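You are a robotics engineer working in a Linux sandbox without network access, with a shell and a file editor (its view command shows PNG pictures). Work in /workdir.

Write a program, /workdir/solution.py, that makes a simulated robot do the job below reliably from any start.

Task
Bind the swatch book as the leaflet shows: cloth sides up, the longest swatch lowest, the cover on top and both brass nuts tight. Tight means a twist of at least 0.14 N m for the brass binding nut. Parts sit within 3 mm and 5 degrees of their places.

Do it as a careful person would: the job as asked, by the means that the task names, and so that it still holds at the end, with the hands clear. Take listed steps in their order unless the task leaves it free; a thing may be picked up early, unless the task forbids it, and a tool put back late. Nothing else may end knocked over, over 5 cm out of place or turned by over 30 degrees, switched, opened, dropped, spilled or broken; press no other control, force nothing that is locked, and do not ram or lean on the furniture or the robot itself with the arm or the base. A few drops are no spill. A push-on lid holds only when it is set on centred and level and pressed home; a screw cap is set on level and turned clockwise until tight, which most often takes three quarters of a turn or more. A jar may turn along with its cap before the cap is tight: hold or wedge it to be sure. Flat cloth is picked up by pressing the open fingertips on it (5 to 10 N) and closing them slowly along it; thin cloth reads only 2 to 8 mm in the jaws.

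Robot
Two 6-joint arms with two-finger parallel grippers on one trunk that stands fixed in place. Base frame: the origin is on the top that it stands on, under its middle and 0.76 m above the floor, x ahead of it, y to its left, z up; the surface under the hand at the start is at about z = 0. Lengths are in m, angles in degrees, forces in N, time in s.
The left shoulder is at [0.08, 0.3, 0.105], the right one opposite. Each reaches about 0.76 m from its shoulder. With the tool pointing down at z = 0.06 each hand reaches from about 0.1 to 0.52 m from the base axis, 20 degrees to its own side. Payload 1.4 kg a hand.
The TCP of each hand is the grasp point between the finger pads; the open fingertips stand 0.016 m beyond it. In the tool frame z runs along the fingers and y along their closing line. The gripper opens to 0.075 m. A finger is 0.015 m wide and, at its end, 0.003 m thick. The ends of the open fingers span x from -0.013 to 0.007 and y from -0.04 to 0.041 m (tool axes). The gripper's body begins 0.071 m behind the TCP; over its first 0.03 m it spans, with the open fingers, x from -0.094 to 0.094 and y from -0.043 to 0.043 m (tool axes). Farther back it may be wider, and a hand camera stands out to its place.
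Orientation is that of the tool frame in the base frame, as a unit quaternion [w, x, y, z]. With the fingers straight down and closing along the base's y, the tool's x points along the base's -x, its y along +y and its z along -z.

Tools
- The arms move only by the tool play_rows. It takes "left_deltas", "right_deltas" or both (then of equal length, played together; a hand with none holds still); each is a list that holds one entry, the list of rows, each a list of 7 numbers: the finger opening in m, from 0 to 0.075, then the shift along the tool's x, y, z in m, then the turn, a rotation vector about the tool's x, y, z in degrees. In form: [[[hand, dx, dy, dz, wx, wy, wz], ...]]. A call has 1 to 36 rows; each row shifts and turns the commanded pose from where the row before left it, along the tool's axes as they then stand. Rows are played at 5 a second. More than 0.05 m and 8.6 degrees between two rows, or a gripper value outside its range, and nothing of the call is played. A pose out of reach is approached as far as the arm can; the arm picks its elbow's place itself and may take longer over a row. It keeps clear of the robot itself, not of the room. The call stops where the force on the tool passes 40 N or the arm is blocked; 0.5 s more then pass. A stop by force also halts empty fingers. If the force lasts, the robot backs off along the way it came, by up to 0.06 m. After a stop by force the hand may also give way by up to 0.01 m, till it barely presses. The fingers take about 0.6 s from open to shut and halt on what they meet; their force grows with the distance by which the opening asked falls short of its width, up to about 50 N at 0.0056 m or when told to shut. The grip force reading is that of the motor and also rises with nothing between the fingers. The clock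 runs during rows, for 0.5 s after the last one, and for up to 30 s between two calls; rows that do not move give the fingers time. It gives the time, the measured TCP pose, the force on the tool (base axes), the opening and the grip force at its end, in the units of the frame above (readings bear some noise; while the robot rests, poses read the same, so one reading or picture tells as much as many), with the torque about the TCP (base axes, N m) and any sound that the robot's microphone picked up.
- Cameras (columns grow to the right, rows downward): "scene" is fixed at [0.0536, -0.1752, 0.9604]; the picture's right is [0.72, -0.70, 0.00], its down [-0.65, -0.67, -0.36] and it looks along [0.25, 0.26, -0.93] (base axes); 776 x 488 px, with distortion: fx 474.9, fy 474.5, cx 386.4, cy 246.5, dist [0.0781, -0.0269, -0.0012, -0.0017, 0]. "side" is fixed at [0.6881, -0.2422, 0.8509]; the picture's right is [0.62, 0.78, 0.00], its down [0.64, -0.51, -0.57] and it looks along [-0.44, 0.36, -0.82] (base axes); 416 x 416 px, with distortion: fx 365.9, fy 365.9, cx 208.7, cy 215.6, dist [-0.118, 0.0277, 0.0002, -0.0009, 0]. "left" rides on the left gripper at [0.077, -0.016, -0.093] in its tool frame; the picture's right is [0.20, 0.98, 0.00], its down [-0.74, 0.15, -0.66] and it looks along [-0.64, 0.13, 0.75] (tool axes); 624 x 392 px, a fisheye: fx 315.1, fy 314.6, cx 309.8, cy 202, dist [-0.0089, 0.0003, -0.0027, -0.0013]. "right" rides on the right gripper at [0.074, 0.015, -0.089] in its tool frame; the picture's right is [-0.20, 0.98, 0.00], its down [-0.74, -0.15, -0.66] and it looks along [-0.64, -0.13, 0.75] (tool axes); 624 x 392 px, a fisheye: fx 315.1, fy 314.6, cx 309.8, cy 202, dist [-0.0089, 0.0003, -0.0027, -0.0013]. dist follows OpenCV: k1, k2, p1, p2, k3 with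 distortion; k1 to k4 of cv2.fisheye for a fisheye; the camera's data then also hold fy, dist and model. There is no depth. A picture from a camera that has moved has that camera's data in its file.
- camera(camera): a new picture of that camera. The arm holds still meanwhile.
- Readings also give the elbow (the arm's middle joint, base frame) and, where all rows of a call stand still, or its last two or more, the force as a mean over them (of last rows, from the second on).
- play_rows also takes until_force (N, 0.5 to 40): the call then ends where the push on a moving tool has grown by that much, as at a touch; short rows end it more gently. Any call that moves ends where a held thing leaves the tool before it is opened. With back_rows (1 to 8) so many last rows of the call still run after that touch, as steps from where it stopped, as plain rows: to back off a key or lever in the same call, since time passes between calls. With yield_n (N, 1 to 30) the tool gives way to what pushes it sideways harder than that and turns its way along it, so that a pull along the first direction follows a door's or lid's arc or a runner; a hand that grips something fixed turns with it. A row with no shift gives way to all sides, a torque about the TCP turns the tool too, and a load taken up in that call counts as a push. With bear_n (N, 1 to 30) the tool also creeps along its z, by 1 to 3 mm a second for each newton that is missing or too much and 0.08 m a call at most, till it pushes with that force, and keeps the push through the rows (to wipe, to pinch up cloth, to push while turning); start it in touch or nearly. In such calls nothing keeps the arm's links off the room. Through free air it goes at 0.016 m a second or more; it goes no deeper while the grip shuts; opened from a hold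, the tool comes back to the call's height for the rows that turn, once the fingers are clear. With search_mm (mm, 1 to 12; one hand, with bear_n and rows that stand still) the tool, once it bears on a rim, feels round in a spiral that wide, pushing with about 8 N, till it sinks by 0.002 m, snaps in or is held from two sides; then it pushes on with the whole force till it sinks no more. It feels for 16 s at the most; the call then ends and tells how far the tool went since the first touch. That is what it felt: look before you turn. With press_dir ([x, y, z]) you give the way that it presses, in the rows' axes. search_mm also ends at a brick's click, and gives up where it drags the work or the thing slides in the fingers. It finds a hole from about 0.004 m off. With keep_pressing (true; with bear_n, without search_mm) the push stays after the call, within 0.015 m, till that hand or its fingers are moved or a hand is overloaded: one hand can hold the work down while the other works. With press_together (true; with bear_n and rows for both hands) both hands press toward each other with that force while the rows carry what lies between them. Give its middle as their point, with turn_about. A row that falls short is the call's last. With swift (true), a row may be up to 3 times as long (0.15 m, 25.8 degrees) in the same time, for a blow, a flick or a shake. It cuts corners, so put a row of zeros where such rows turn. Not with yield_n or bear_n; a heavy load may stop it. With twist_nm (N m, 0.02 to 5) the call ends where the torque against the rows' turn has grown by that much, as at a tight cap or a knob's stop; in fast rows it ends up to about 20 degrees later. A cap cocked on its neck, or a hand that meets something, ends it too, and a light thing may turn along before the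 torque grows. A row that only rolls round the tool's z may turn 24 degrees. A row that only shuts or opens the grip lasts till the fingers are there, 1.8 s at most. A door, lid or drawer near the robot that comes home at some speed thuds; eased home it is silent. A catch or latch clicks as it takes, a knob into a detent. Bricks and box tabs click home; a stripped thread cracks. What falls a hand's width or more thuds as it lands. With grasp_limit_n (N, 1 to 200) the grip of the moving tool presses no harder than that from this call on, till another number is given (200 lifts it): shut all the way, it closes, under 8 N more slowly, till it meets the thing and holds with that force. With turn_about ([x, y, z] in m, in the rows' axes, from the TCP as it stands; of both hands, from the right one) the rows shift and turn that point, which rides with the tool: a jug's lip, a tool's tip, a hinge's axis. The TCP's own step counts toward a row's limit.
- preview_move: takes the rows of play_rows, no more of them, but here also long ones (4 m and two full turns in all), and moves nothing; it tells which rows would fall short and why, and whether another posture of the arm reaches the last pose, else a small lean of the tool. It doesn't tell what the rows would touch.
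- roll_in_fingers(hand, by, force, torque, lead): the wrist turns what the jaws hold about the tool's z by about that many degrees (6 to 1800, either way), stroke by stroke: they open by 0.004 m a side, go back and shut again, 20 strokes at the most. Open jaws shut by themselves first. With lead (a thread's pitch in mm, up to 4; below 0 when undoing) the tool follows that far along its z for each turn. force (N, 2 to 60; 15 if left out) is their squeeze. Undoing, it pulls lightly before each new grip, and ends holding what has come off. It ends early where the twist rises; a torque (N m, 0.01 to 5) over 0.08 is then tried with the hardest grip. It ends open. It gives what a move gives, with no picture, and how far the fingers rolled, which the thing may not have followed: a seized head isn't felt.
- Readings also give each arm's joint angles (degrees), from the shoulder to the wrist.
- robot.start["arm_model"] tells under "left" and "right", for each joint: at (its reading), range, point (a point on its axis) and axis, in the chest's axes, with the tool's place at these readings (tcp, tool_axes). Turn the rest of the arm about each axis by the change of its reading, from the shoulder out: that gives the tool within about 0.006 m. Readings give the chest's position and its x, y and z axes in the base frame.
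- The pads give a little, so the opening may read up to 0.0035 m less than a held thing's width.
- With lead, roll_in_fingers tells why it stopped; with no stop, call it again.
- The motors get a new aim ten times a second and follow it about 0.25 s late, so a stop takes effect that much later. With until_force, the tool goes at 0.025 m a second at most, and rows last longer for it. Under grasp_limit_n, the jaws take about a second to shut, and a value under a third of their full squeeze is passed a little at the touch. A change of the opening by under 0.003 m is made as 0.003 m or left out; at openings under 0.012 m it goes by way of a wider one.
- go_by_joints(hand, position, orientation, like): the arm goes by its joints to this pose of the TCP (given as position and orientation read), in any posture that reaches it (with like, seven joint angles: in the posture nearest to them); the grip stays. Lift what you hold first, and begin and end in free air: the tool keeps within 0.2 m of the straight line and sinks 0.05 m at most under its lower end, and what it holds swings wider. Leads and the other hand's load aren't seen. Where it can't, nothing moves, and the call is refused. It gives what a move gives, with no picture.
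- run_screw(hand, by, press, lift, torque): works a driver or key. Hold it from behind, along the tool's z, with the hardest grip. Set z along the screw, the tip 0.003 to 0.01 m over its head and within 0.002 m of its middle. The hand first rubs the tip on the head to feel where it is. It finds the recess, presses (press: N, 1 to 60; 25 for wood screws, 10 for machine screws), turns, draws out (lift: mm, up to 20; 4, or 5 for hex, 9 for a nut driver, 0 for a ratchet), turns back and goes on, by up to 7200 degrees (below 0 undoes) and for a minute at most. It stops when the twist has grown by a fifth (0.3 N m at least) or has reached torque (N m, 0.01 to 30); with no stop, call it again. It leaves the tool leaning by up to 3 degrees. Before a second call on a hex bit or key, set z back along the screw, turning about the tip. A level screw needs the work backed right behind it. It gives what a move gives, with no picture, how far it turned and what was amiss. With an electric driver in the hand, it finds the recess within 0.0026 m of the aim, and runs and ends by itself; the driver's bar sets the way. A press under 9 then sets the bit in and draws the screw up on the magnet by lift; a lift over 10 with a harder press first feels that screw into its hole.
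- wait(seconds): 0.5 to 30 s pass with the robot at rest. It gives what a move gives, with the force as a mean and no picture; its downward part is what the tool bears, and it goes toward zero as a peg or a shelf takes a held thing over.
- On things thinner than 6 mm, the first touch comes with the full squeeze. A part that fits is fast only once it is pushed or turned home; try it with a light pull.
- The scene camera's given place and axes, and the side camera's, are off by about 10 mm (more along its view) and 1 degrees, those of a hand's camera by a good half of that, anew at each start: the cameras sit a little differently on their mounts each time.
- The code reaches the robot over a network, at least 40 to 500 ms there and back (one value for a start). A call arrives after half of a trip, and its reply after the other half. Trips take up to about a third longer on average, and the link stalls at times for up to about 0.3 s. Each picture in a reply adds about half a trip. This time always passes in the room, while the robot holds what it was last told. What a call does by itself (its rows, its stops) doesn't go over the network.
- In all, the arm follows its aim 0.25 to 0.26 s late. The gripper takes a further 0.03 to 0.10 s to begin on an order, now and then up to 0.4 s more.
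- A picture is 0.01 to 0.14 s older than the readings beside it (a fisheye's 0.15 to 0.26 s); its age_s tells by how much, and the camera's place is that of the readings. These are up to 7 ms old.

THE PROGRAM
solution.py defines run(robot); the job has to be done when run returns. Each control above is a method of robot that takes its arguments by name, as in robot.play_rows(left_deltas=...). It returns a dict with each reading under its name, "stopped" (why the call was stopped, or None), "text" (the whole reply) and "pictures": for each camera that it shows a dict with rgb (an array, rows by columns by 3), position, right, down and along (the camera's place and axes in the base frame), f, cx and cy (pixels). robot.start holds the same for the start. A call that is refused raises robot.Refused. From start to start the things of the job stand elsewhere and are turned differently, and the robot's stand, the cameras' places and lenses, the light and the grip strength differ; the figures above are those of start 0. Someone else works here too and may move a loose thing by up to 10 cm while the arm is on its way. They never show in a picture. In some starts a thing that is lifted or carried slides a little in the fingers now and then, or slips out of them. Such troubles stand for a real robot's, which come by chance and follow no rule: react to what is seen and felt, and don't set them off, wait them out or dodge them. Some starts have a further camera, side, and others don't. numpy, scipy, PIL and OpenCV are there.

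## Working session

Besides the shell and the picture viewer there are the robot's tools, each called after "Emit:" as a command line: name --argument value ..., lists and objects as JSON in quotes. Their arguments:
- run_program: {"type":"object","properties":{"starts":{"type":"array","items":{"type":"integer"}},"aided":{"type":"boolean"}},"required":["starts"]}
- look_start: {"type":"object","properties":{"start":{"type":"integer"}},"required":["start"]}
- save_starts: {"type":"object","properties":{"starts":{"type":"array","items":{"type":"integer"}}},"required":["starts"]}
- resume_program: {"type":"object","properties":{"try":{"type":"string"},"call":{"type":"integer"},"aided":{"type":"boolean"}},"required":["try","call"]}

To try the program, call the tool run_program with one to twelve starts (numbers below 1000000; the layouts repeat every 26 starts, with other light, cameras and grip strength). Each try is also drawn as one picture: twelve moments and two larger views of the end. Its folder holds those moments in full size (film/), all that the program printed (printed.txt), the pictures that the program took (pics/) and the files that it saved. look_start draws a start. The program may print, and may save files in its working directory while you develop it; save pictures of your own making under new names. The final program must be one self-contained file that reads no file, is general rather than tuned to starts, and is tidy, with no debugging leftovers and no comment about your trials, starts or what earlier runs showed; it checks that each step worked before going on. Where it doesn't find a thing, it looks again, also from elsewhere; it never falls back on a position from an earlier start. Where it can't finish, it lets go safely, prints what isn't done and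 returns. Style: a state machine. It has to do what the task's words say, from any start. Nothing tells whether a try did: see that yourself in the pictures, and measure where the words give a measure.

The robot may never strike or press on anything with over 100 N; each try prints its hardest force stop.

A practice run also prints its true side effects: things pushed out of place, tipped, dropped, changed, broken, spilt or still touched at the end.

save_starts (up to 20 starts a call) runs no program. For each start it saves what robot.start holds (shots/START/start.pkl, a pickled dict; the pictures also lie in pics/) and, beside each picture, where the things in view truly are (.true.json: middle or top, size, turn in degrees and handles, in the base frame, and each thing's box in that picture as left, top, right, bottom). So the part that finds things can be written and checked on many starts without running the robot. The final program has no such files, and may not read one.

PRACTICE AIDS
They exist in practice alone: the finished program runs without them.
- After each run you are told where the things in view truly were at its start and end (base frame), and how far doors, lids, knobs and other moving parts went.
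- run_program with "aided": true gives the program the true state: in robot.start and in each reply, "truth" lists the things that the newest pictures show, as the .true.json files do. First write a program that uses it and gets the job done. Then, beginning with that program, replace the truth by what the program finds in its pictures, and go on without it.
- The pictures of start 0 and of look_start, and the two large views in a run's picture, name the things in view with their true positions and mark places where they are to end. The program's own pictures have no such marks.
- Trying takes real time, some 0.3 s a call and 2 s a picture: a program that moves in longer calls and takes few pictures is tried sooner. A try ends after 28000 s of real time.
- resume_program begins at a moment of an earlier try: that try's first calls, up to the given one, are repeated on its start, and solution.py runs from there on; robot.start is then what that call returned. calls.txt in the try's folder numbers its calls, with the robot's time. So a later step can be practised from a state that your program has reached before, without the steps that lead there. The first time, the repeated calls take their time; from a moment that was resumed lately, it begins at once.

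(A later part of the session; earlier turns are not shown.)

View /workdir/v/a.png

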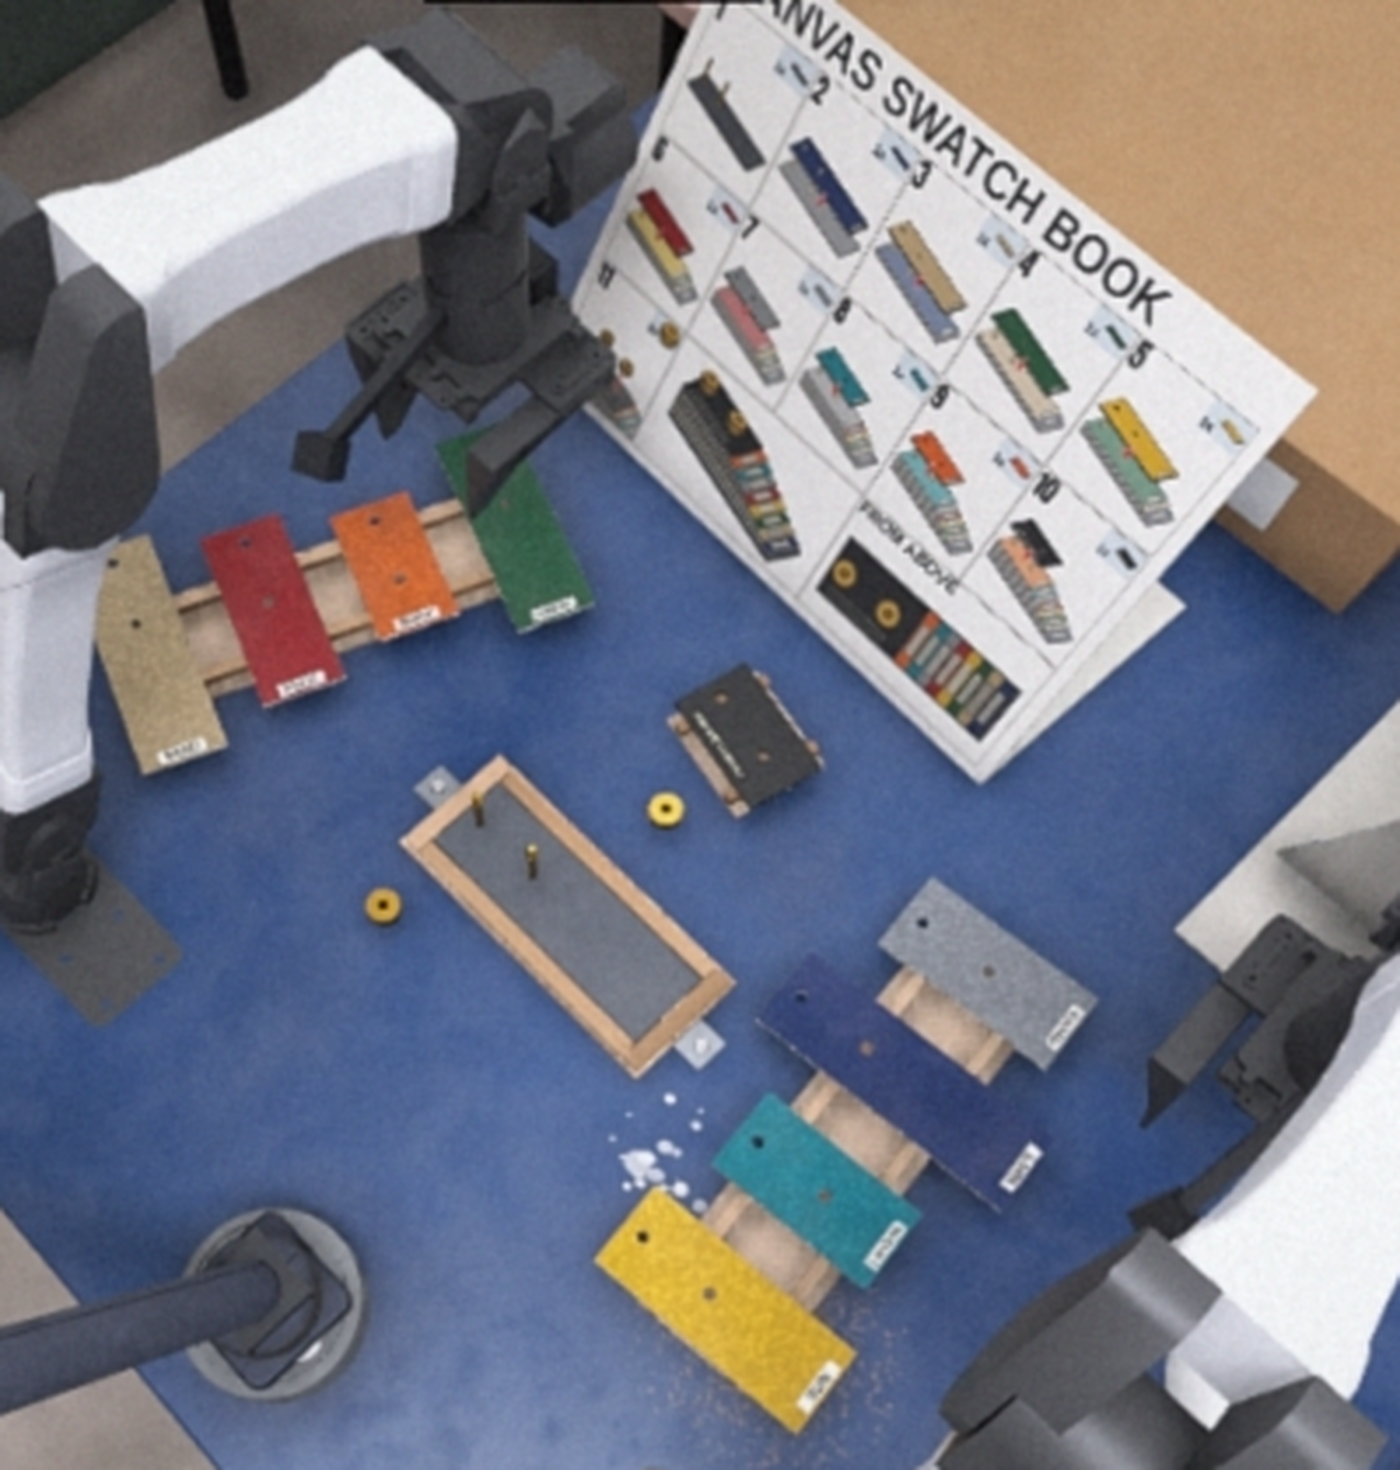

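View /workdir/v/b.png

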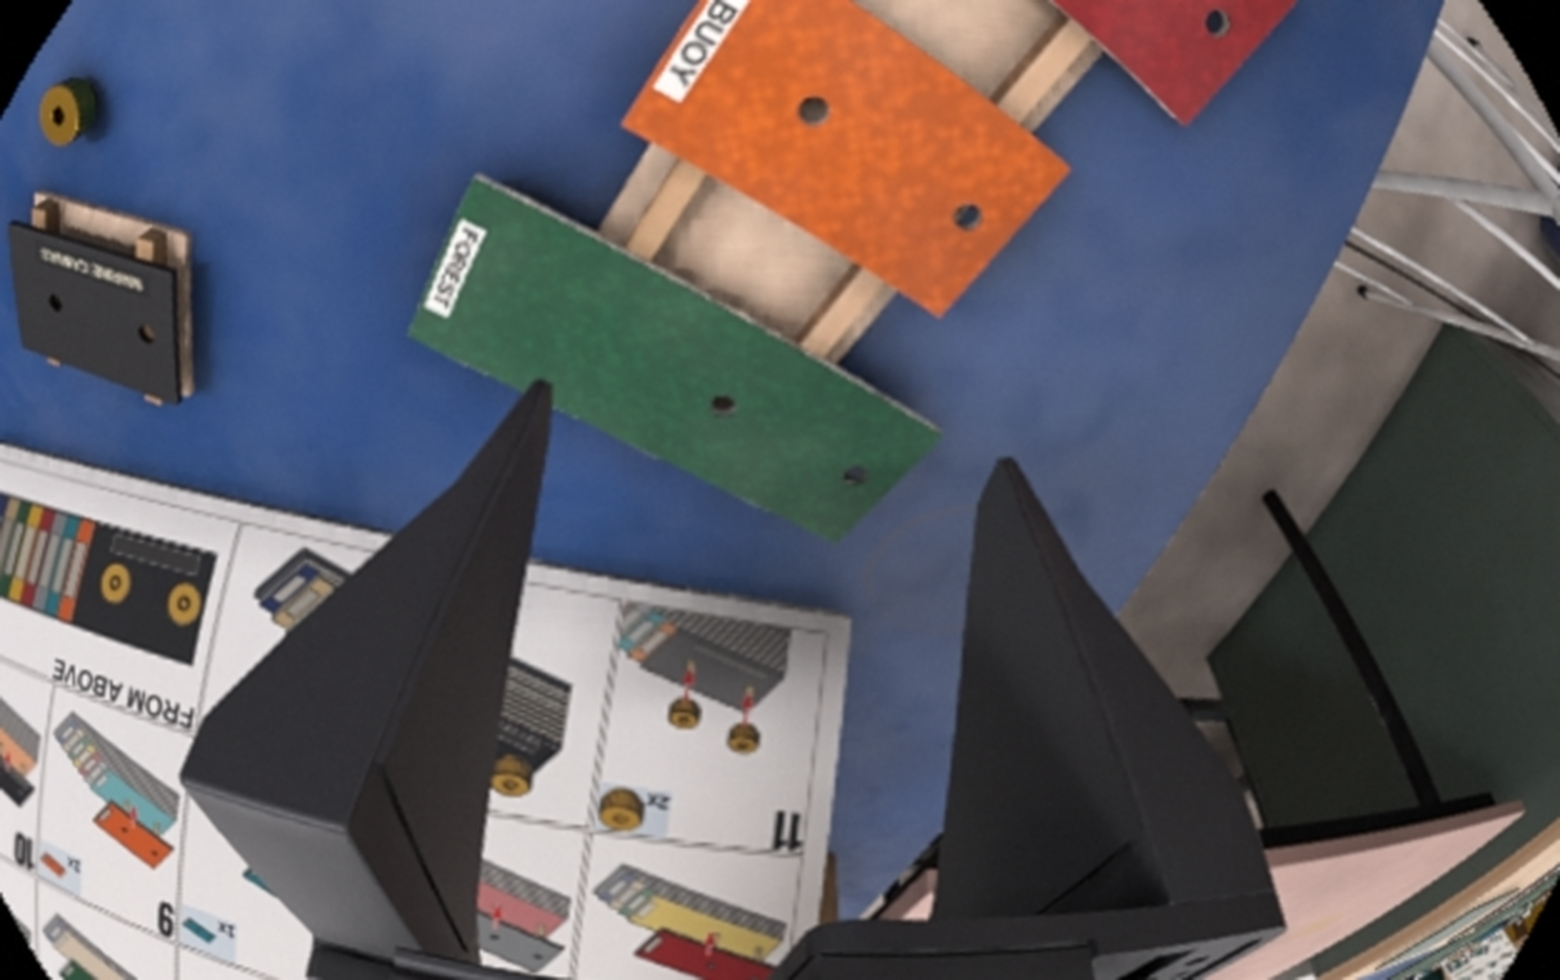

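```bash
cd /workdir; python3 -c "
from PIL import Image, ImageDraw
for k in range(5):
    M=Image.new('RGB',(776*2,488*3))
    for i in range(6):
        s=k*6+i
        if s>25: break
        im=Image.open(f'shots/{s}/pics/000_scene.png'); ImageDraw.Draw(im).text((5,5),str(s),fill=(255,255,0))
        M.paste(im,((i%2)*776,(i//2)*488))
    M.save(f'v/m{k}.png')
"; python3 -c "
import json,glob,pickle,numpy as np
for s in range(26):
    T={}
    for c in ['scene','left','right','side']:
        for x in json.load(open(f'shots/{s}/pics/000_{c}.true.json'))['things']:
            T[(x['name'],tuple(x['centre']))]=x
    st=pickle.load(open(f'shots/{s}/start.pkl','rb'))
    print('---',s, list(st['pictures']), st['left_position'], st['right_position'],st['chest position'], st['pictures']['scene']['position'], st['pictures']['scene']['rgb'].shape, st['pictures']['left']['rgb'].shape)
    print('   ',' | '.join(f\"{x['name'].split()[0]} {x['centre'][0]:.3f},{x['centre'][1]:.3f} {x['size'][0]} {x['yaw']:.0f} t{x['tilt']}\" for x in T.values() if any(k in x['name'] for k in ['swatch','brass','jig'])))
"
```

```text
--- 0 ['scene', 'right', 'left', 'side'] [0.3956, 0.2965, 0.1174] [0.3971, -0.2971, 0.1223] [-0.0002, 0.0002, 0.105] [ 0.0536 -0.1752  0.9604] (488, 776, 3) (392, 624, 3)
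    blue 0.349,-0.154 0.175 -84 t0 | beige 0.205,0.372 0.164 -112 t0 | green 0.442,0.278 0.153 -112 t0 | yellow 0.180,-0.172 0.142 -84 t0 | red 0.284,0.341 0.131 -112 t0 | grey 0.433,-0.145 0.12 -84 t0 | teal 0.264,-0.163 0.109 -84 t0 | orange 0.363,0.310 0.098 -112 t0 | swatch 0.443,0.063 0.087 -102 t0 | brass 0.370,0.063 0.021 -168 t0 | brass 0.200,0.138 0.021 -106 t0 | swatch 0.323,0.325 0.08 -112 t0 | swatch 0.306,-0.158 0.08 -84 t0
--- 1 ['scene', 'right', 'left', 'side'] [0.3967, 0.2968, 0.1172] [0.3978, -0.2966, 0.1216] [0.0001, -0.0, 0.1052] [ 0.0106 -0.0636  1.0571] (488, 776, 3) (392, 624, 3)
    blue 0.323,-0.097 0.175 -74 t0 | beige 0.229,0.398 0.164 -89 t0 | green 0.484,0.403 0.153 -89 t0 | yellow 0.160,-0.145 0.142 -74 t0 | red 0.314,0.400 0.131 -89 t0 | grey 0.404,-0.074 0.12 -74 t0 | teal 0.241,-0.121 0.109 -74 t0 | orange 0.399,0.401 0.098 -89 t0 | swatch 0.437,0.179 0.087 -91 t0 | brass 0.170,0.215 0.021 -154 t0 | brass 0.361,0.279 0.021 -11 t0 | swatch 0.356,0.401 0.08 -89 t0 | swatch 0.437,0.179 0.08 -91 t0
--- 2 ['scene', 'right', 'left', 'side'] [0.398, 0.2968, 0.1172] [0.3973, -0.2968, 0.1218] [0.0001, -0.0002, 0.1051] [0.1343 0.342  1.0248] (488, 776, 3) (392, 624, 3)
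    blue 0.314,-0.108 0.175 -87 t0 | beige 0.172,0.369 0.164 -89 t0 | green 0.427,0.373 0.153 -89 t0 | yellow 0.144,-0.115 0.142 -87 t0 | red 0.257,0.370 0.131 -89 t0 | grey 0.399,-0.104 0.12 -87 t0 | teal 0.229,-0.112 0.109 -87 t0 | orange 0.342,0.371 0.098 -89 t0 | swatch 0.436,0.123 0.087 -106 t0 | brass 0.441,-0.012 0.021 2 t0 | brass 0.415,0.205 0.021 -3 t0 | swatch 0.299,0.371 0.08 -89 t0
--- 3 ['scene', 'right', 'left', 'side'] [0.3967, 0.2966, 0.1285] [0.3977, -0.2965, 0.1282] [-0.0001, -0.0, 0.1049] [ 0.4247 -0.1429  1.0254] (488, 776, 3) (392, 624, 3)
    blue 0.363,-0.087 0.175 -83 t0 | beige 0.160,0.461 0.164 -106 t0 | green 0.405,0.392 0.153 -106 t0 | yellow 0.194,-0.109 0.142 -83 t0 | red 0.242,0.438 0.131 -106 t0 | grey 0.447,-0.076 0.12 -83 t0 | teal 0.279,-0.098 0.109 -83 t0 | orange 0.323,0.415 0.098 -106 t0 | swatch 0.393,0.087 0.087 -102 t0 | brass 0.383,0.191 0.021 160 t0 | brass 0.475,0.279 0.021 2 t0 | swatch 0.282,0.427 0.08 -106 t0
--- 4 ['scene', 'right', 'left', 'side'] [0.3966, 0.2962, 0.1173] [0.3971, -0.2966, 0.1221] [0.0, -0.0001, 0.1051] [ 0.0013 -0.0345  1.0041] (488, 776, 3) (392, 624, 3)
    blue 0.317,-0.173 0.175 -112 t0 | beige 0.167,0.321 0.164 -84 t0 | green 0.420,0.348 0.153 -84 t0 | yellow 0.159,-0.109 0.142 -112 t0 | red 0.251,0.330 0.131 -84 t0 | grey 0.396,-0.204 0.12 -112 t0 | teal 0.238,-0.141 0.109 -112 t0 | orange 0.336,0.339 0.098 -84 t0 | swatch 0.439,0.074 0.087 -115 t0 | brass 0.379,0.185 0.021 -84 t0 | brass 0.473,-0.015 0.021 -36 t0 | swatch 0.293,0.335 0.08 -84 t0 | swatch 0.277,-0.157 0.08 -112 t0
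--- 5 ['scene', 'right', 'left', 'side'] [0.3979, 0.2969, 0.1155] [0.3967, -0.2965, 0.1221] [-0.0001, -0.0001, 0.1049] [ 0.0105 -0.1112  0.9654] (488, 776, 3) (392, 624, 3)
    blue 0.355,-0.158 0.175 -77 t0 | beige 0.190,0.303 0.164 -96 t0 | green 0.444,0.275 0.153 -96 t0 | yellow 0.189,-0.197 0.142 -77 t0 | red 0.275,0.293 0.131 -96 t0 | grey 0.437,-0.138 0.12 -77 t0 | teal 0.272,-0.178 0.109 -77 t0 | orange 0.359,0.284 0.098 -96 t0 | swatch 0.412,0.073 0.087 -90 t0 | brass 0.198,0.132 0.021 95 t0 | brass 0.395,0.151 0.021 -84 t0 | swatch 0.316,0.289 0.08 -96 t0 | swatch 0.313,-0.168 0.08 -77 t0
--- 6 ['scene', 'right', 'left', 'side'] [0.3984, 0.2968, 0.1236] [0.3975, -0.2967, 0.1217] [-0.0001, 0.0001, 0.105] [ 0.1128 -0.0288  1.0468] (488, 776, 3) (392, 624, 3)
    blue 0.370,-0.210 0.175 -109 t0 | beige 0.193,0.281 0.164 -68 t0 | green 0.429,0.377 0.153 -68 t0 | yellow 0.209,-0.155 0.142 -109 t0 | red 0.272,0.313 0.131 -68 t0 | grey 0.451,-0.237 0.12 -109 t0 | teal 0.290,-0.182 0.109 -109 t0 | orange 0.350,0.345 0.098 -68 t0 | swatch 0.415,0.027 0.087 -84 t0 | brass 0.132,0.077 0.021 136 t0 | brass 0.378,0.181 0.021 -71 t0 | swatch 0.311,0.329 0.08 -68 t0 | swatch 0.330,-0.196 0.08 -109 t0
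--- 7 ['scene', 'right', 'left', 'side'] [0.3972, 0.2963, 0.1156] [0.3967, -0.2967, 0.1221] [-0.0, -0.0002, 0.105] [-0.0551  0.3556  1.3615] (488, 776, 3) (392, 624, 3)
    blue 0.338,-0.075 0.175 -78 t0 | beige 0.163,0.465 0.164 -110 t0 | green 0.403,0.378 0.153 -110 t0 | yellow 0.171,-0.109 0.142 -78 t0 | red 0.243,0.436 0.131 -110 t0 | grey 0.421,-0.058 0.12 -78 t0 | teal 0.255,-0.092 0.109 -78 t0 | orange 0.323,0.407 0.098 -110 t0 | swatch 0.404,0.220 0.087 -118 t0 | brass 0.148,0.183 0.021 33 t0 | brass 0.169,0.059 0.021 -137 t0 | swatch 0.404,0.220 0.08 -118 t0
--- 8 ['scene', 'right', 'left', 'side'] [0.3972, 0.2963, 0.1165] [0.3962, -0.2966, 0.1222] [-0.0001, -0.0, 0.1049] [ 0.009  -0.1134  0.9593] (488, 776, 3) (392, 624, 3)
    blue 0.379,-0.136 0.175 -71 t0 | beige 0.197,0.365 0.164 -103 t0 | green 0.445,0.307 0.153 -103 t0 | yellow 0.218,-0.192 0.142 -71 t0 | red 0.280,0.346 0.131 -103 t0 | grey 0.459,-0.108 0.12 -71 t0 | teal 0.298,-0.164 0.109 -71 t0 | orange 0.363,0.326 0.098 -103 t0 | swatch 0.396,0.153 0.087 -82 t0 | brass 0.503,0.124 0.021 81 t0 | brass 0.171,0.035 0.021 -151 t0 | swatch 0.321,0.336 0.08 -103 t0 | swatch 0.396,0.153 0.08 -82 t0 | swatch 0.338,-0.151 0.08 -71 t0
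--- 9 ['scene', 'right', 'left', 'side'] [0.3967, 0.2967, 0.1171] [0.3964, -0.2964, 0.1222] [-0.0002, 0.0001, 0.105] [ 0.0164 -0.1568  0.9924] (488, 776, 3) (392, 624, 3)
    blue 0.351,-0.155 0.175 -67 t0 | beige 0.184,0.321 0.164 -100 t0 | green 0.436,0.278 0.153 -100 t0 | yellow 0.195,-0.222 0.142 -67 t0 | red 0.268,0.307 0.131 -100 t0 | grey 0.429,-0.121 0.12 -67 t0 | teal 0.273,-0.189 0.109 -67 t0 | orange 0.352,0.292 0.098 -100 t0 | swatch 0.416,0.088 0.087 -80 t0 | brass 0.538,0.357 0.021 -94 t0 | brass 0.382,0.165 0.021 130 t0 | swatch 0.309,0.300 0.08 -100 t0 | swatch 0.311,-0.172 0.08 -67 t0 | swatch 0.416,0.088 0.08 -80 t0
--- 10 ['scene', 'right', 'left', 'side'] [0.3983, 0.2963, 0.1174] [0.3956, -0.2964, 0.1231] [0.0001, 0.0, 0.1049] [0.5316 0.3855 1.3761] (488, 776, 3) (392, 624, 3)
    blue 0.268,-0.085 0.175 -75 t0 | beige 0.226,0.397 0.164 -97 t0 | green 0.479,0.366 0.153 -97 t0 | yellow 0.103,-0.129 0.142 -75 t0 | red 0.310,0.386 0.131 -97 t0 | grey 0.350,-0.064 0.12 -75 t0 | teal 0.185,-0.107 0.109 -75 t0 | orange 0.394,0.376 0.098 -97 t0 | swatch 0.404,0.183 0.087 -85 t0 | brass 0.483,0.199 0.021 106 t0 | brass 0.352,0.061 0.021 39 t0 | swatch 0.352,0.381 0.08 -97 t0 | swatch 0.404,0.183 0.08 -85 t0
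--- 11 ['scene', 'right', 'left', 'side'] [0.3976, 0.2964, 0.1183] [0.3975, -0.2967, 0.1215] [-0.0001, 0.0001, 0.1049] [ 0.012  -0.0584  1.0155] (488, 776, 3) (392, 624, 3)
    blue 0.388,-0.115 0.175 -87 t0 | beige 0.201,0.340 0.164 -86 t0 | green 0.455,0.359 0.153 -86 t0 | yellow 0.218,-0.124 0.142 -87 t0 | red 0.286,0.346 0.131 -86 t0 | grey 0.473,-0.110 0.12 -87 t0 | teal 0.303,-0.119 0.109 -87 t0 | orange 0.370,0.353 0.098 -86 t0 | swatch 0.385,0.109 0.087 -102 t0 | brass 0.325,-0.014 0.021 49 t0 | brass 0.370,0.196 0.021 87 t0 | swatch 0.327,0.350 0.08 -86 t0
--- 12 ['scene', 'right', 'left', 'side'] [0.3971, 0.2963, 0.1058] [0.3969, -0.2964, 0.1222] [-0.0, 0.0001, 0.105] [0.0414 0.0313 1.0146] (488, 776, 3) (392, 624, 3)
    blue 0.357,-0.204 0.175 -72 t0 | beige 0.170,0.284 0.164 -85 t0 | green 0.424,0.308 0.153 -85 t0 | yellow 0.195,-0.257 0.142 -72 t0 | red 0.254,0.292 0.131 -85 t0 | grey 0.438,-0.178 0.12 -72 t0 | teal 0.276,-0.231 0.109 -72 t0 | orange 0.339,0.300 0.098 -85 t0 | swatch 0.422,-0.015 0.087 -73 t0 | brass 0.419,0.177 0.021 111 t0 | brass 0.169,0.009 0.021 -117 t0 | swatch 0.296,0.296 0.08 -85 t0 | swatch 0.316,-0.218 0.08 -72 t0
--- 13 ['scene', 'right', 'left', 'side'] [0.3975, 0.2962, 0.1092] [0.3962, -0.297, 0.1221] [-0.0, 0.0001, 0.1051] [-0.0128 -0.0571  1.0109] (488, 776, 3) (392, 624, 3)
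    blue 0.391,-0.192 0.175 -85 t0 | beige 0.212,0.275 0.164 -78 t0 | green 0.461,0.330 0.153 -78 t0 | yellow 0.221,-0.206 0.142 -85 t0 | red 0.295,0.293 0.131 -78 t0 | grey 0.475,-0.185 0.12 -85 t0 | teal 0.306,-0.199 0.109 -85 t0 | orange 0.378,0.311 0.098 -78 t0 | swatch 0.417,0.020 0.087 -88 t0 | brass 0.274,-0.102 0.021 -129 t0 | brass 0.137,0.064 0.021 -85 t0 | swatch 0.336,0.302 0.08 -78 t0 | swatch 0.348,-0.196 0.08 -85 t0
--- 14 ['scene', 'right', 'left', 'side'] [0.3958, 0.2966, 0.1155] [0.3983, -0.2966, 0.1219] [-0.0, -0.0, 0.1048] [0.1216 0.3231 1.0724] (488, 776, 3) (392, 624, 3)
    blue 0.292,-0.098 0.175 -68 t0 | beige 0.190,0.359 0.164 -74 t0 | green 0.435,0.430 0.153 -74 t0 | yellow 0.135,-0.162 0.142 -68 t0 | red 0.271,0.383 0.131 -74 t0 | grey 0.371,-0.066 0.12 -68 t0 | teal 0.214,-0.130 0.109 -68 t0 | orange 0.353,0.406 0.098 -74 t0 | swatch 0.443,0.186 0.087 -88 t0 | brass 0.362,0.148 0.021 95 t0 | brass 0.167,0.215 0.021 -18 t0 | swatch 0.443,0.186 0.08 -88 t0 | swatch 0.312,0.395 0.08 -74 t0
--- 15 ['scene', 'right', 'left', 'side'] [0.3963, 0.2968, 0.1121] [0.3985, -0.297, 0.1211] [0.0001, -0.0001, 0.105] [ 0.4622 -0.1489  0.9941] (488, 776, 3) (392, 624, 3)
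    blue 0.382,-0.133 0.175 -93 t0 | beige 0.242,0.407 0.164 -106 t0 | green 0.488,0.339 0.153 -106 t0 | yellow 0.212,-0.123 0.142 -93 t0 | red 0.324,0.385 0.131 -106 t0 | grey 0.467,-0.137 0.12 -93 t0 | teal 0.297,-0.128 0.109 -93 t0 | orange 0.406,0.362 0.098 -106 t0 | swatch 0.396,0.154 0.087 -61 t0 | brass 0.204,0.025 0.021 32 t0 | brass 0.386,0.252 0.021 -92 t0 | swatch 0.364,0.373 0.08 -106 t0 | swatch 0.396,0.154 0.08 -61 t0
--- 16 ['scene', 'right', 'left', 'side'] [0.1894, 0.6286, 0.1162] [0.396, -0.2964, 0.1219] [-0.0001, -0.0, 0.105] [ 0.0159 -0.0164  1.0392] (488, 776, 3) (392, 624, 3)
    blue 0.310,-0.121 0.175 -96 t0 | beige 0.194,0.419 0.164 -88 t0 | green 0.448,0.430 0.153 -88 t0 | yellow 0.142,-0.102 0.142 -96 t0 | red 0.278,0.423 0.131 -88 t0 | grey 0.395,-0.130 0.12 -96 t0 | teal 0.226,-0.111 0.109 -96 t0 | orange 0.363,0.426 0.098 -88 t0 | swatch 0.416,0.153 0.087 -98 t0 | brass 0.481,0.295 0.021 -115 t0 | brass 0.346,0.328 0.021 -157 t0 | swatch 0.268,-0.116 0.08 -96 t0
--- 17 ['scene', 'right', 'left', 'side'] [0.3973, 0.2968, 0.1227] [0.3961, -0.2968, 0.1276] [-0.0001, 0.0001, 0.1051] [-0.1343  0.3747  1.3063] (488, 776, 3) (392, 624, 3)
    blue 0.317,-0.096 0.175 -83 t0 | beige 0.204,0.402 0.164 -107 t0 | green 0.448,0.329 0.153 -107 t0 | yellow 0.148,-0.118 0.142 -83 t0 | red 0.286,0.378 0.131 -107 t0 | grey 0.401,-0.085 0.12 -83 t0 | teal 0.232,-0.107 0.109 -83 t0 | orange 0.367,0.353 0.098 -107 t0 | swatch 0.418,0.155 0.087 -80 t0 | brass 0.384,0.080 0.021 -6 t0 | brass 0.201,0.026 0.021 -121 t0 | swatch 0.326,0.366 0.08 -107 t0 | swatch 0.418,0.155 0.08 -80 t0
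--- 18 ['scene', 'right', 'left', 'side'] [0.3962, 0.2966, 0.1094] [0.398, -0.2968, 0.1306] [-0.0001, -0.0, 0.1049] [0.1234 0.2601 1.3995] (488, 776, 3) (392, 624, 3)
    blue 0.301,-0.103 0.175 -105 t0 | beige 0.166,0.386 0.164 -91 t0 | green 0.421,0.383 0.153 -91 t0 | yellow 0.137,-0.060 0.142 -105 t0 | red 0.251,0.385 0.131 -91 t0 | grey 0.383,-0.124 0.12 -105 t0 | teal 0.219,-0.082 0.109 -105 t0 | orange 0.336,0.384 0.098 -91 t0 | swatch 0.427,0.204 0.087 -89 t0 | brass 0.184,0.208 0.021 9 t0 | brass 0.483,-0.150 0.021 104 t0 | swatch 0.427,0.204 0.08 -89 t0 | swatch 0.293,0.385 0.08 -91 t0
--- 19 ['scene', 'right', 'left', 'side'] [0.3977, 0.2966, 0.1203] [0.3932, -0.2967, 0.1252] [0.0, -0.0002, 0.1049] [0.3789 0.2909 1.4669] (488, 776, 3) (392, 624, 3)
    blue 0.295,-0.103 0.175 -78 t0 | beige 0.218,0.370 0.164 -68 t0 | green 0.454,0.466 0.153 -68 t0 | yellow 0.129,-0.137 0.142 -78 t0 | red 0.297,0.402 0.131 -68 t0 | grey 0.379,-0.086 0.12 -78 t0 | teal 0.212,-0.120 0.109 -78 t0 | orange 0.375,0.434 0.098 -68 t0 | swatch 0.389,0.176 0.087 -99 t0 | brass 0.486,0.160 0.021 -177 t0 | brass 0.337,0.015 0.021 -176 t0 | swatch 0.389,0.176 0.08 -99 t0 | swatch 0.335,0.418 0.08 -68 t0
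--- 20 ['scene', 'right', 'left', 'side'] [0.3971, 0.2971, 0.1251] [0.3977, -0.2965, 0.128] [-0.0001, 0.0001, 0.1049] [ 0.0932 -0.0298  1.0046] (488, 776, 3) (392, 624, 3)
    blue 0.366,-0.195 0.175 -94 t0 | beige 0.208,0.333 0.164 -96 t0 | green 0.461,0.307 0.153 -96 t0 | yellow 0.196,-0.183 0.142 -94 t0 | red 0.292,0.324 0.131 -96 t0 | grey 0.451,-0.201 0.12 -94 t0 | teal 0.281,-0.189 0.109 -94 t0 | orange 0.377,0.315 0.098 -96 t0 | swatch 0.414,0.024 0.087 -110 t0 | brass 0.200,-0.019 0.021 90 t0 | brass 0.524,-0.084 0.021 162 t0 | swatch 0.334,0.320 0.08 -96 t0 | swatch 0.323,-0.192 0.08 -94 t0
--- 21 ['scene', 'right', 'left', 'side'] [0.397, 0.2966, 0.1161] [0.3957, -0.2963, 0.1218] [0.0001, -0.0001, 0.1051] [ 0.1207 -0.0225  1.0281] (488, 776, 3) (392, 624, 3)
    blue 0.386,-0.177 0.175 -78 t0 | beige 0.176,0.284 0.164 -76 t0 | green 0.423,0.347 0.153 -76 t0 | yellow 0.220,-0.212 0.142 -78 t0 | red 0.259,0.305 0.131 -76 t0 | grey 0.469,-0.160 0.12 -78 t0 | teal 0.303,-0.194 0.109 -78 t0 | orange 0.341,0.326 0.098 -76 t0 | swatch 0.421,0.043 0.087 -94 t0 | brass 0.333,0.194 0.021 -88 t0 | brass 0.177,0.007 0.021 50 t0 | swatch 0.299,0.315 0.08 -76 t0 | swatch 0.344,-0.186 0.08 -78 t0
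--- 22 ['scene', 'right', 'left', 'side'] [0.3963, 0.2962, 0.1174] [0.397, -0.2971, 0.1222] [-0.0, -0.0001, 0.1051] [0.124  0.0315 1.0345] (488, 776, 3) (392, 624, 3)
    blue 0.371,-0.209 0.175 -83 t0 | beige 0.237,0.333 0.164 -98 t0 | green 0.490,0.299 0.153 -98 t0 | yellow 0.202,-0.230 0.142 -83 t0 | red 0.322,0.322 0.131 -98 t0 | grey 0.455,-0.199 0.12 -83 t0 | teal 0.287,-0.220 0.109 -83 t0 | orange 0.406,0.311 0.098 -98 t0 | swatch 0.433,0.012 0.087 -109 t0 | brass 0.131,-0.037 0.021 -41 t0 | brass 0.401,0.142 0.021 25 t0 | swatch 0.363,0.316 0.08 -98 t0 | swatch 0.328,-0.215 0.08 -83 t0
--- 23 ['scene', 'right', 'left', 'side'] [0.1895, 0.6278, 0.1214] [0.397, -0.2968, 0.1223] [0.0, -0.0, 0.1048] [0.1125 0.2775 1.0818] (488, 776, 3) (392, 624, 3)
    blue 0.290,-0.080 0.175 -73 t0 | beige 0.167,0.413 0.164 -81 t0 | green 0.419,0.451 0.153 -81 t0 | yellow 0.127,-0.128 0.142 -73 t0 | red 0.251,0.425 0.131 -81 t0 | grey 0.371,-0.056 0.12 -73 t0 | teal 0.208,-0.104 0.109 -73 t0 | orange 0.335,0.438 0.098 -81 t0 | swatch 0.394,0.242 0.087 -70 t0 | brass 0.435,0.161 0.021 15 t0 | brass 0.164,0.115 0.021 87 t0 | swatch 0.292,0.432 0.08 -81 t0
--- 24 ['scene', 'right', 'left', 'side'] [0.3969, 0.2966, 0.1239] [0.3963, -0.2968, 0.122] [0.0001, -0.0, 0.1051] [0.1238 0.2664 1.0641] (488, 776, 3) (392, 624, 3)
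    blue 0.263,-0.118 0.175 -91 t0 | beige 0.167,0.343 0.164 -78 t0 | green 0.416,0.398 0.153 -78 t0 | yellow 0.094,-0.114 0.142 -91 t0 | red 0.250,0.361 0.131 -78 t0 | grey 0.348,-0.119 0.12 -91 t0 | teal 0.178,-0.116 0.109 -91 t0 | orange 0.333,0.379 0.098 -78 t0 | swatch 0.407,0.207 0.087 -108 t0 | brass 0.439,-0.056 0.021 -46 t0 | brass 0.342,0.007 0.021 141 t0 | swatch 0.407,0.207 0.08 -108 t0 | swatch 0.291,0.370 0.08 -78 t0
--- 25 ['scene', 'right', 'left', 'side'] [0.3966, 0.2965, 0.1168] [0.3866, -0.2214, 0.1217] [-0.0001, 0.0002, 0.1051] [-0.0089  0.0576  1.0137] (488, 776, 3) (392, 624, 3)
    blue 0.360,-0.219 0.175 -91 t0 | beige 0.209,0.238 0.164 -70 t0 | green 0.448,0.326 0.153 -70 t0 | yellow 0.190,-0.218 0.142 -91 t0 | red 0.288,0.268 0.131 -70 t0 | grey 0.445,-0.220 0.12 -91 t0 | teal 0.275,-0.218 0.109 -91 t0 | orange 0.368,0.297 0.098 -70 t0 | swatch 0.393,-0.035 0.087 -94 t0 | brass 0.391,0.158 0.021 124 t0 | brass 0.360,0.087 0.021 88 t0 | swatch 0.328,0.282 0.08 -70 t0 | swatch 0.317,-0.219 0.08 -91 t0 | swatch 0.393,-0.035 0.08 -94 t0 | swatch 0.280,0.010 0.18 -90 t0
```

View /workdir/v/m0.png

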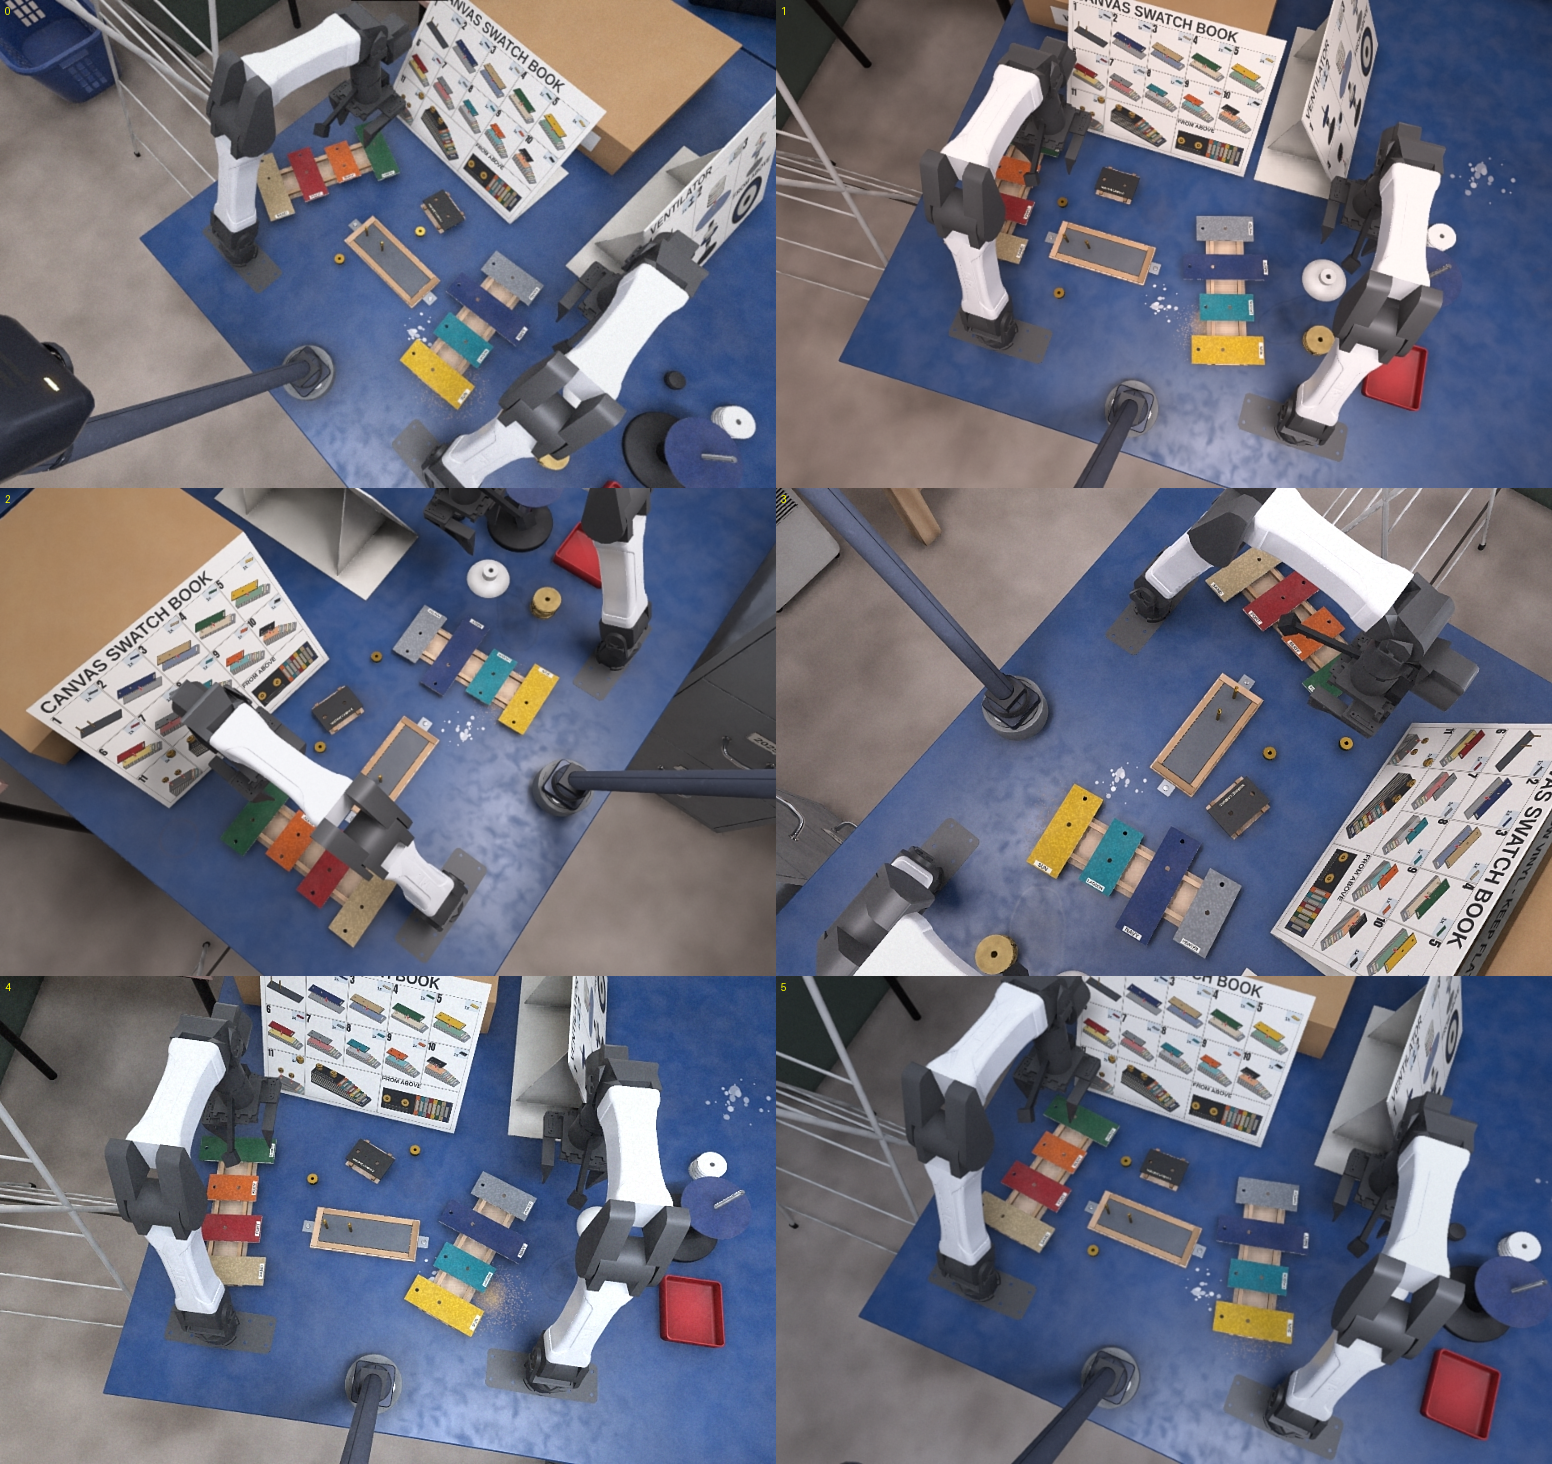

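View /workdir/v/m1.png

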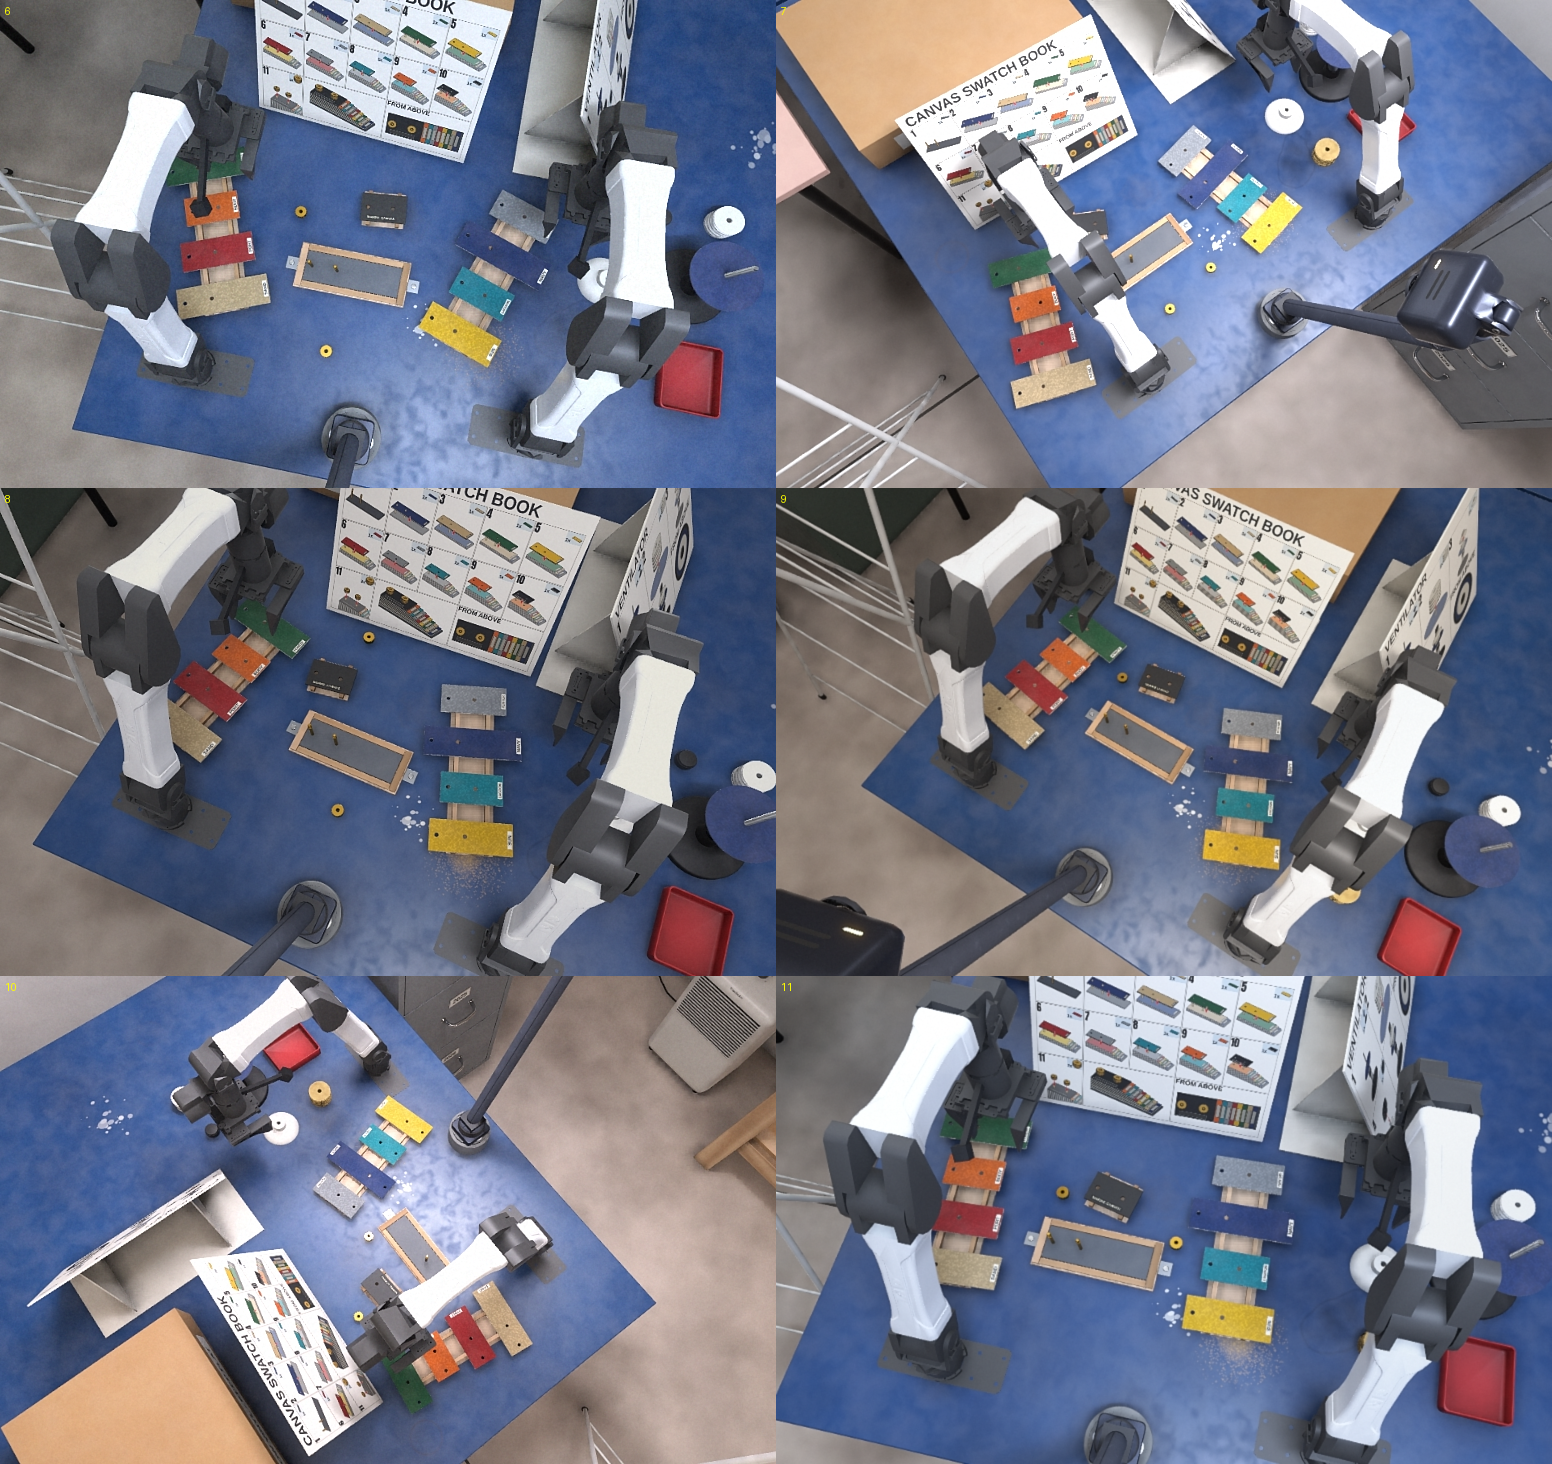

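Emit:
look_start --start 25

```text
t: 0.0
left_position: [0.3966, 0.2965, 0.1168]
left_orientation: [-0.007, 0.0, 1.0, -0.002]
left_wrist_force: [-0.6, 0.3, -0.3]
left_wrist_torque: [-0.01, -0.03, 0.04]
left_opening: 0.075
left_grip_force: 0.1
left_joint angles: [0.4, 25.2, 0.0, 75.8, 79.9, 89.8, 0.4]
left_elbow: [0.1921, 0.2989, 0.3439]
right_position: [0.3866, -0.2214, 0.1217]
right_orientation: [-0.014, 0.0, 1.0, -0.002]
right_wrist_force: [0.5, 0.1, -0.1]
right_wrist_torque: [0.04, 0.01, -0.01]
right_opening: 0.075
right_grip_force: 0.1
right_joint angles: [11.9, 25.6, 0.0, 74.2, 81.9, 89.8, 11.9]
right_elbow: [0.1911, -0.2719, 0.3429]
chest position: [-0.0001, 0.0002, 0.1051]
chest axes: [[1.0, 0.0, 0.0], [0.0, 1.0, 0.0], [0.0, 0.0, 1.0]]
pictures: runs/003_start25/pics/000_scene.png, runs/003_start25/pics/000_right.png, runs/003_start25/pics/000_left.png, runs/003_start25/pics/000_side.png
```

```bash
cd /workdir; python3 -c "
import json
for c in ['scene','left','right','side']:
  for x in json.load(open(f'shots/25/pics/000_{c}.true.json'))['things']:
    if x['size'][0]==0.18: print(c,x)
"; python3 -c "
from PIL import Image, ImageDraw
M=Image.new('RGB',(582*3,366*5))
for i,s in enumerate(range(12,26)):
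    im=Image.open(f'shots/{s}/pics/000_scene.png').resize((582,366)); ImageDraw.Draw(im).text((5,5),str(s),fill=(255,255,0))
    M.paste(im,((i%3)*582,(i//3)*366))
M.save(f'v/m.png')
"
```

```text
scene {'name': 'swatch book back', 'centre': [0.28, 0.01, 0.031], 'size': [0.18, 0.057, 0.051], 'yaw': -90.0, 'tilt': 0, 'foot_top_z': [0.006, 0.057], 'box': [316, 253, 431, 312]}
left {'name': 'swatch book back', 'centre': [0.28, 0.01, 0.031], 'size': [0.18, 0.057, 0.051], 'yaw': -90.0, 'tilt': 0, 'foot_top_z': [0.006, 0.057], 'box': [-2, -109, 116, 10]}
right {'name': 'swatch book back', 'centre': [0.28, 0.01, 0.031], 'size': [0.18, 0.057, 0.051], 'yaw': -90.0, 'tilt': 0, 'foot_top_z': [0.006, 0.057], 'box': [436, -132, 636, 47]}
side {'name': 'swatch book back', 'centre': [0.28, 0.01, 0.031], 'size': [0.18, 0.057, 0.051], 'yaw': -90.0, 'tilt': 0, 'foot_top_z': [0.006, 0.057], 'box': [196, 199, 226, 245]}
```

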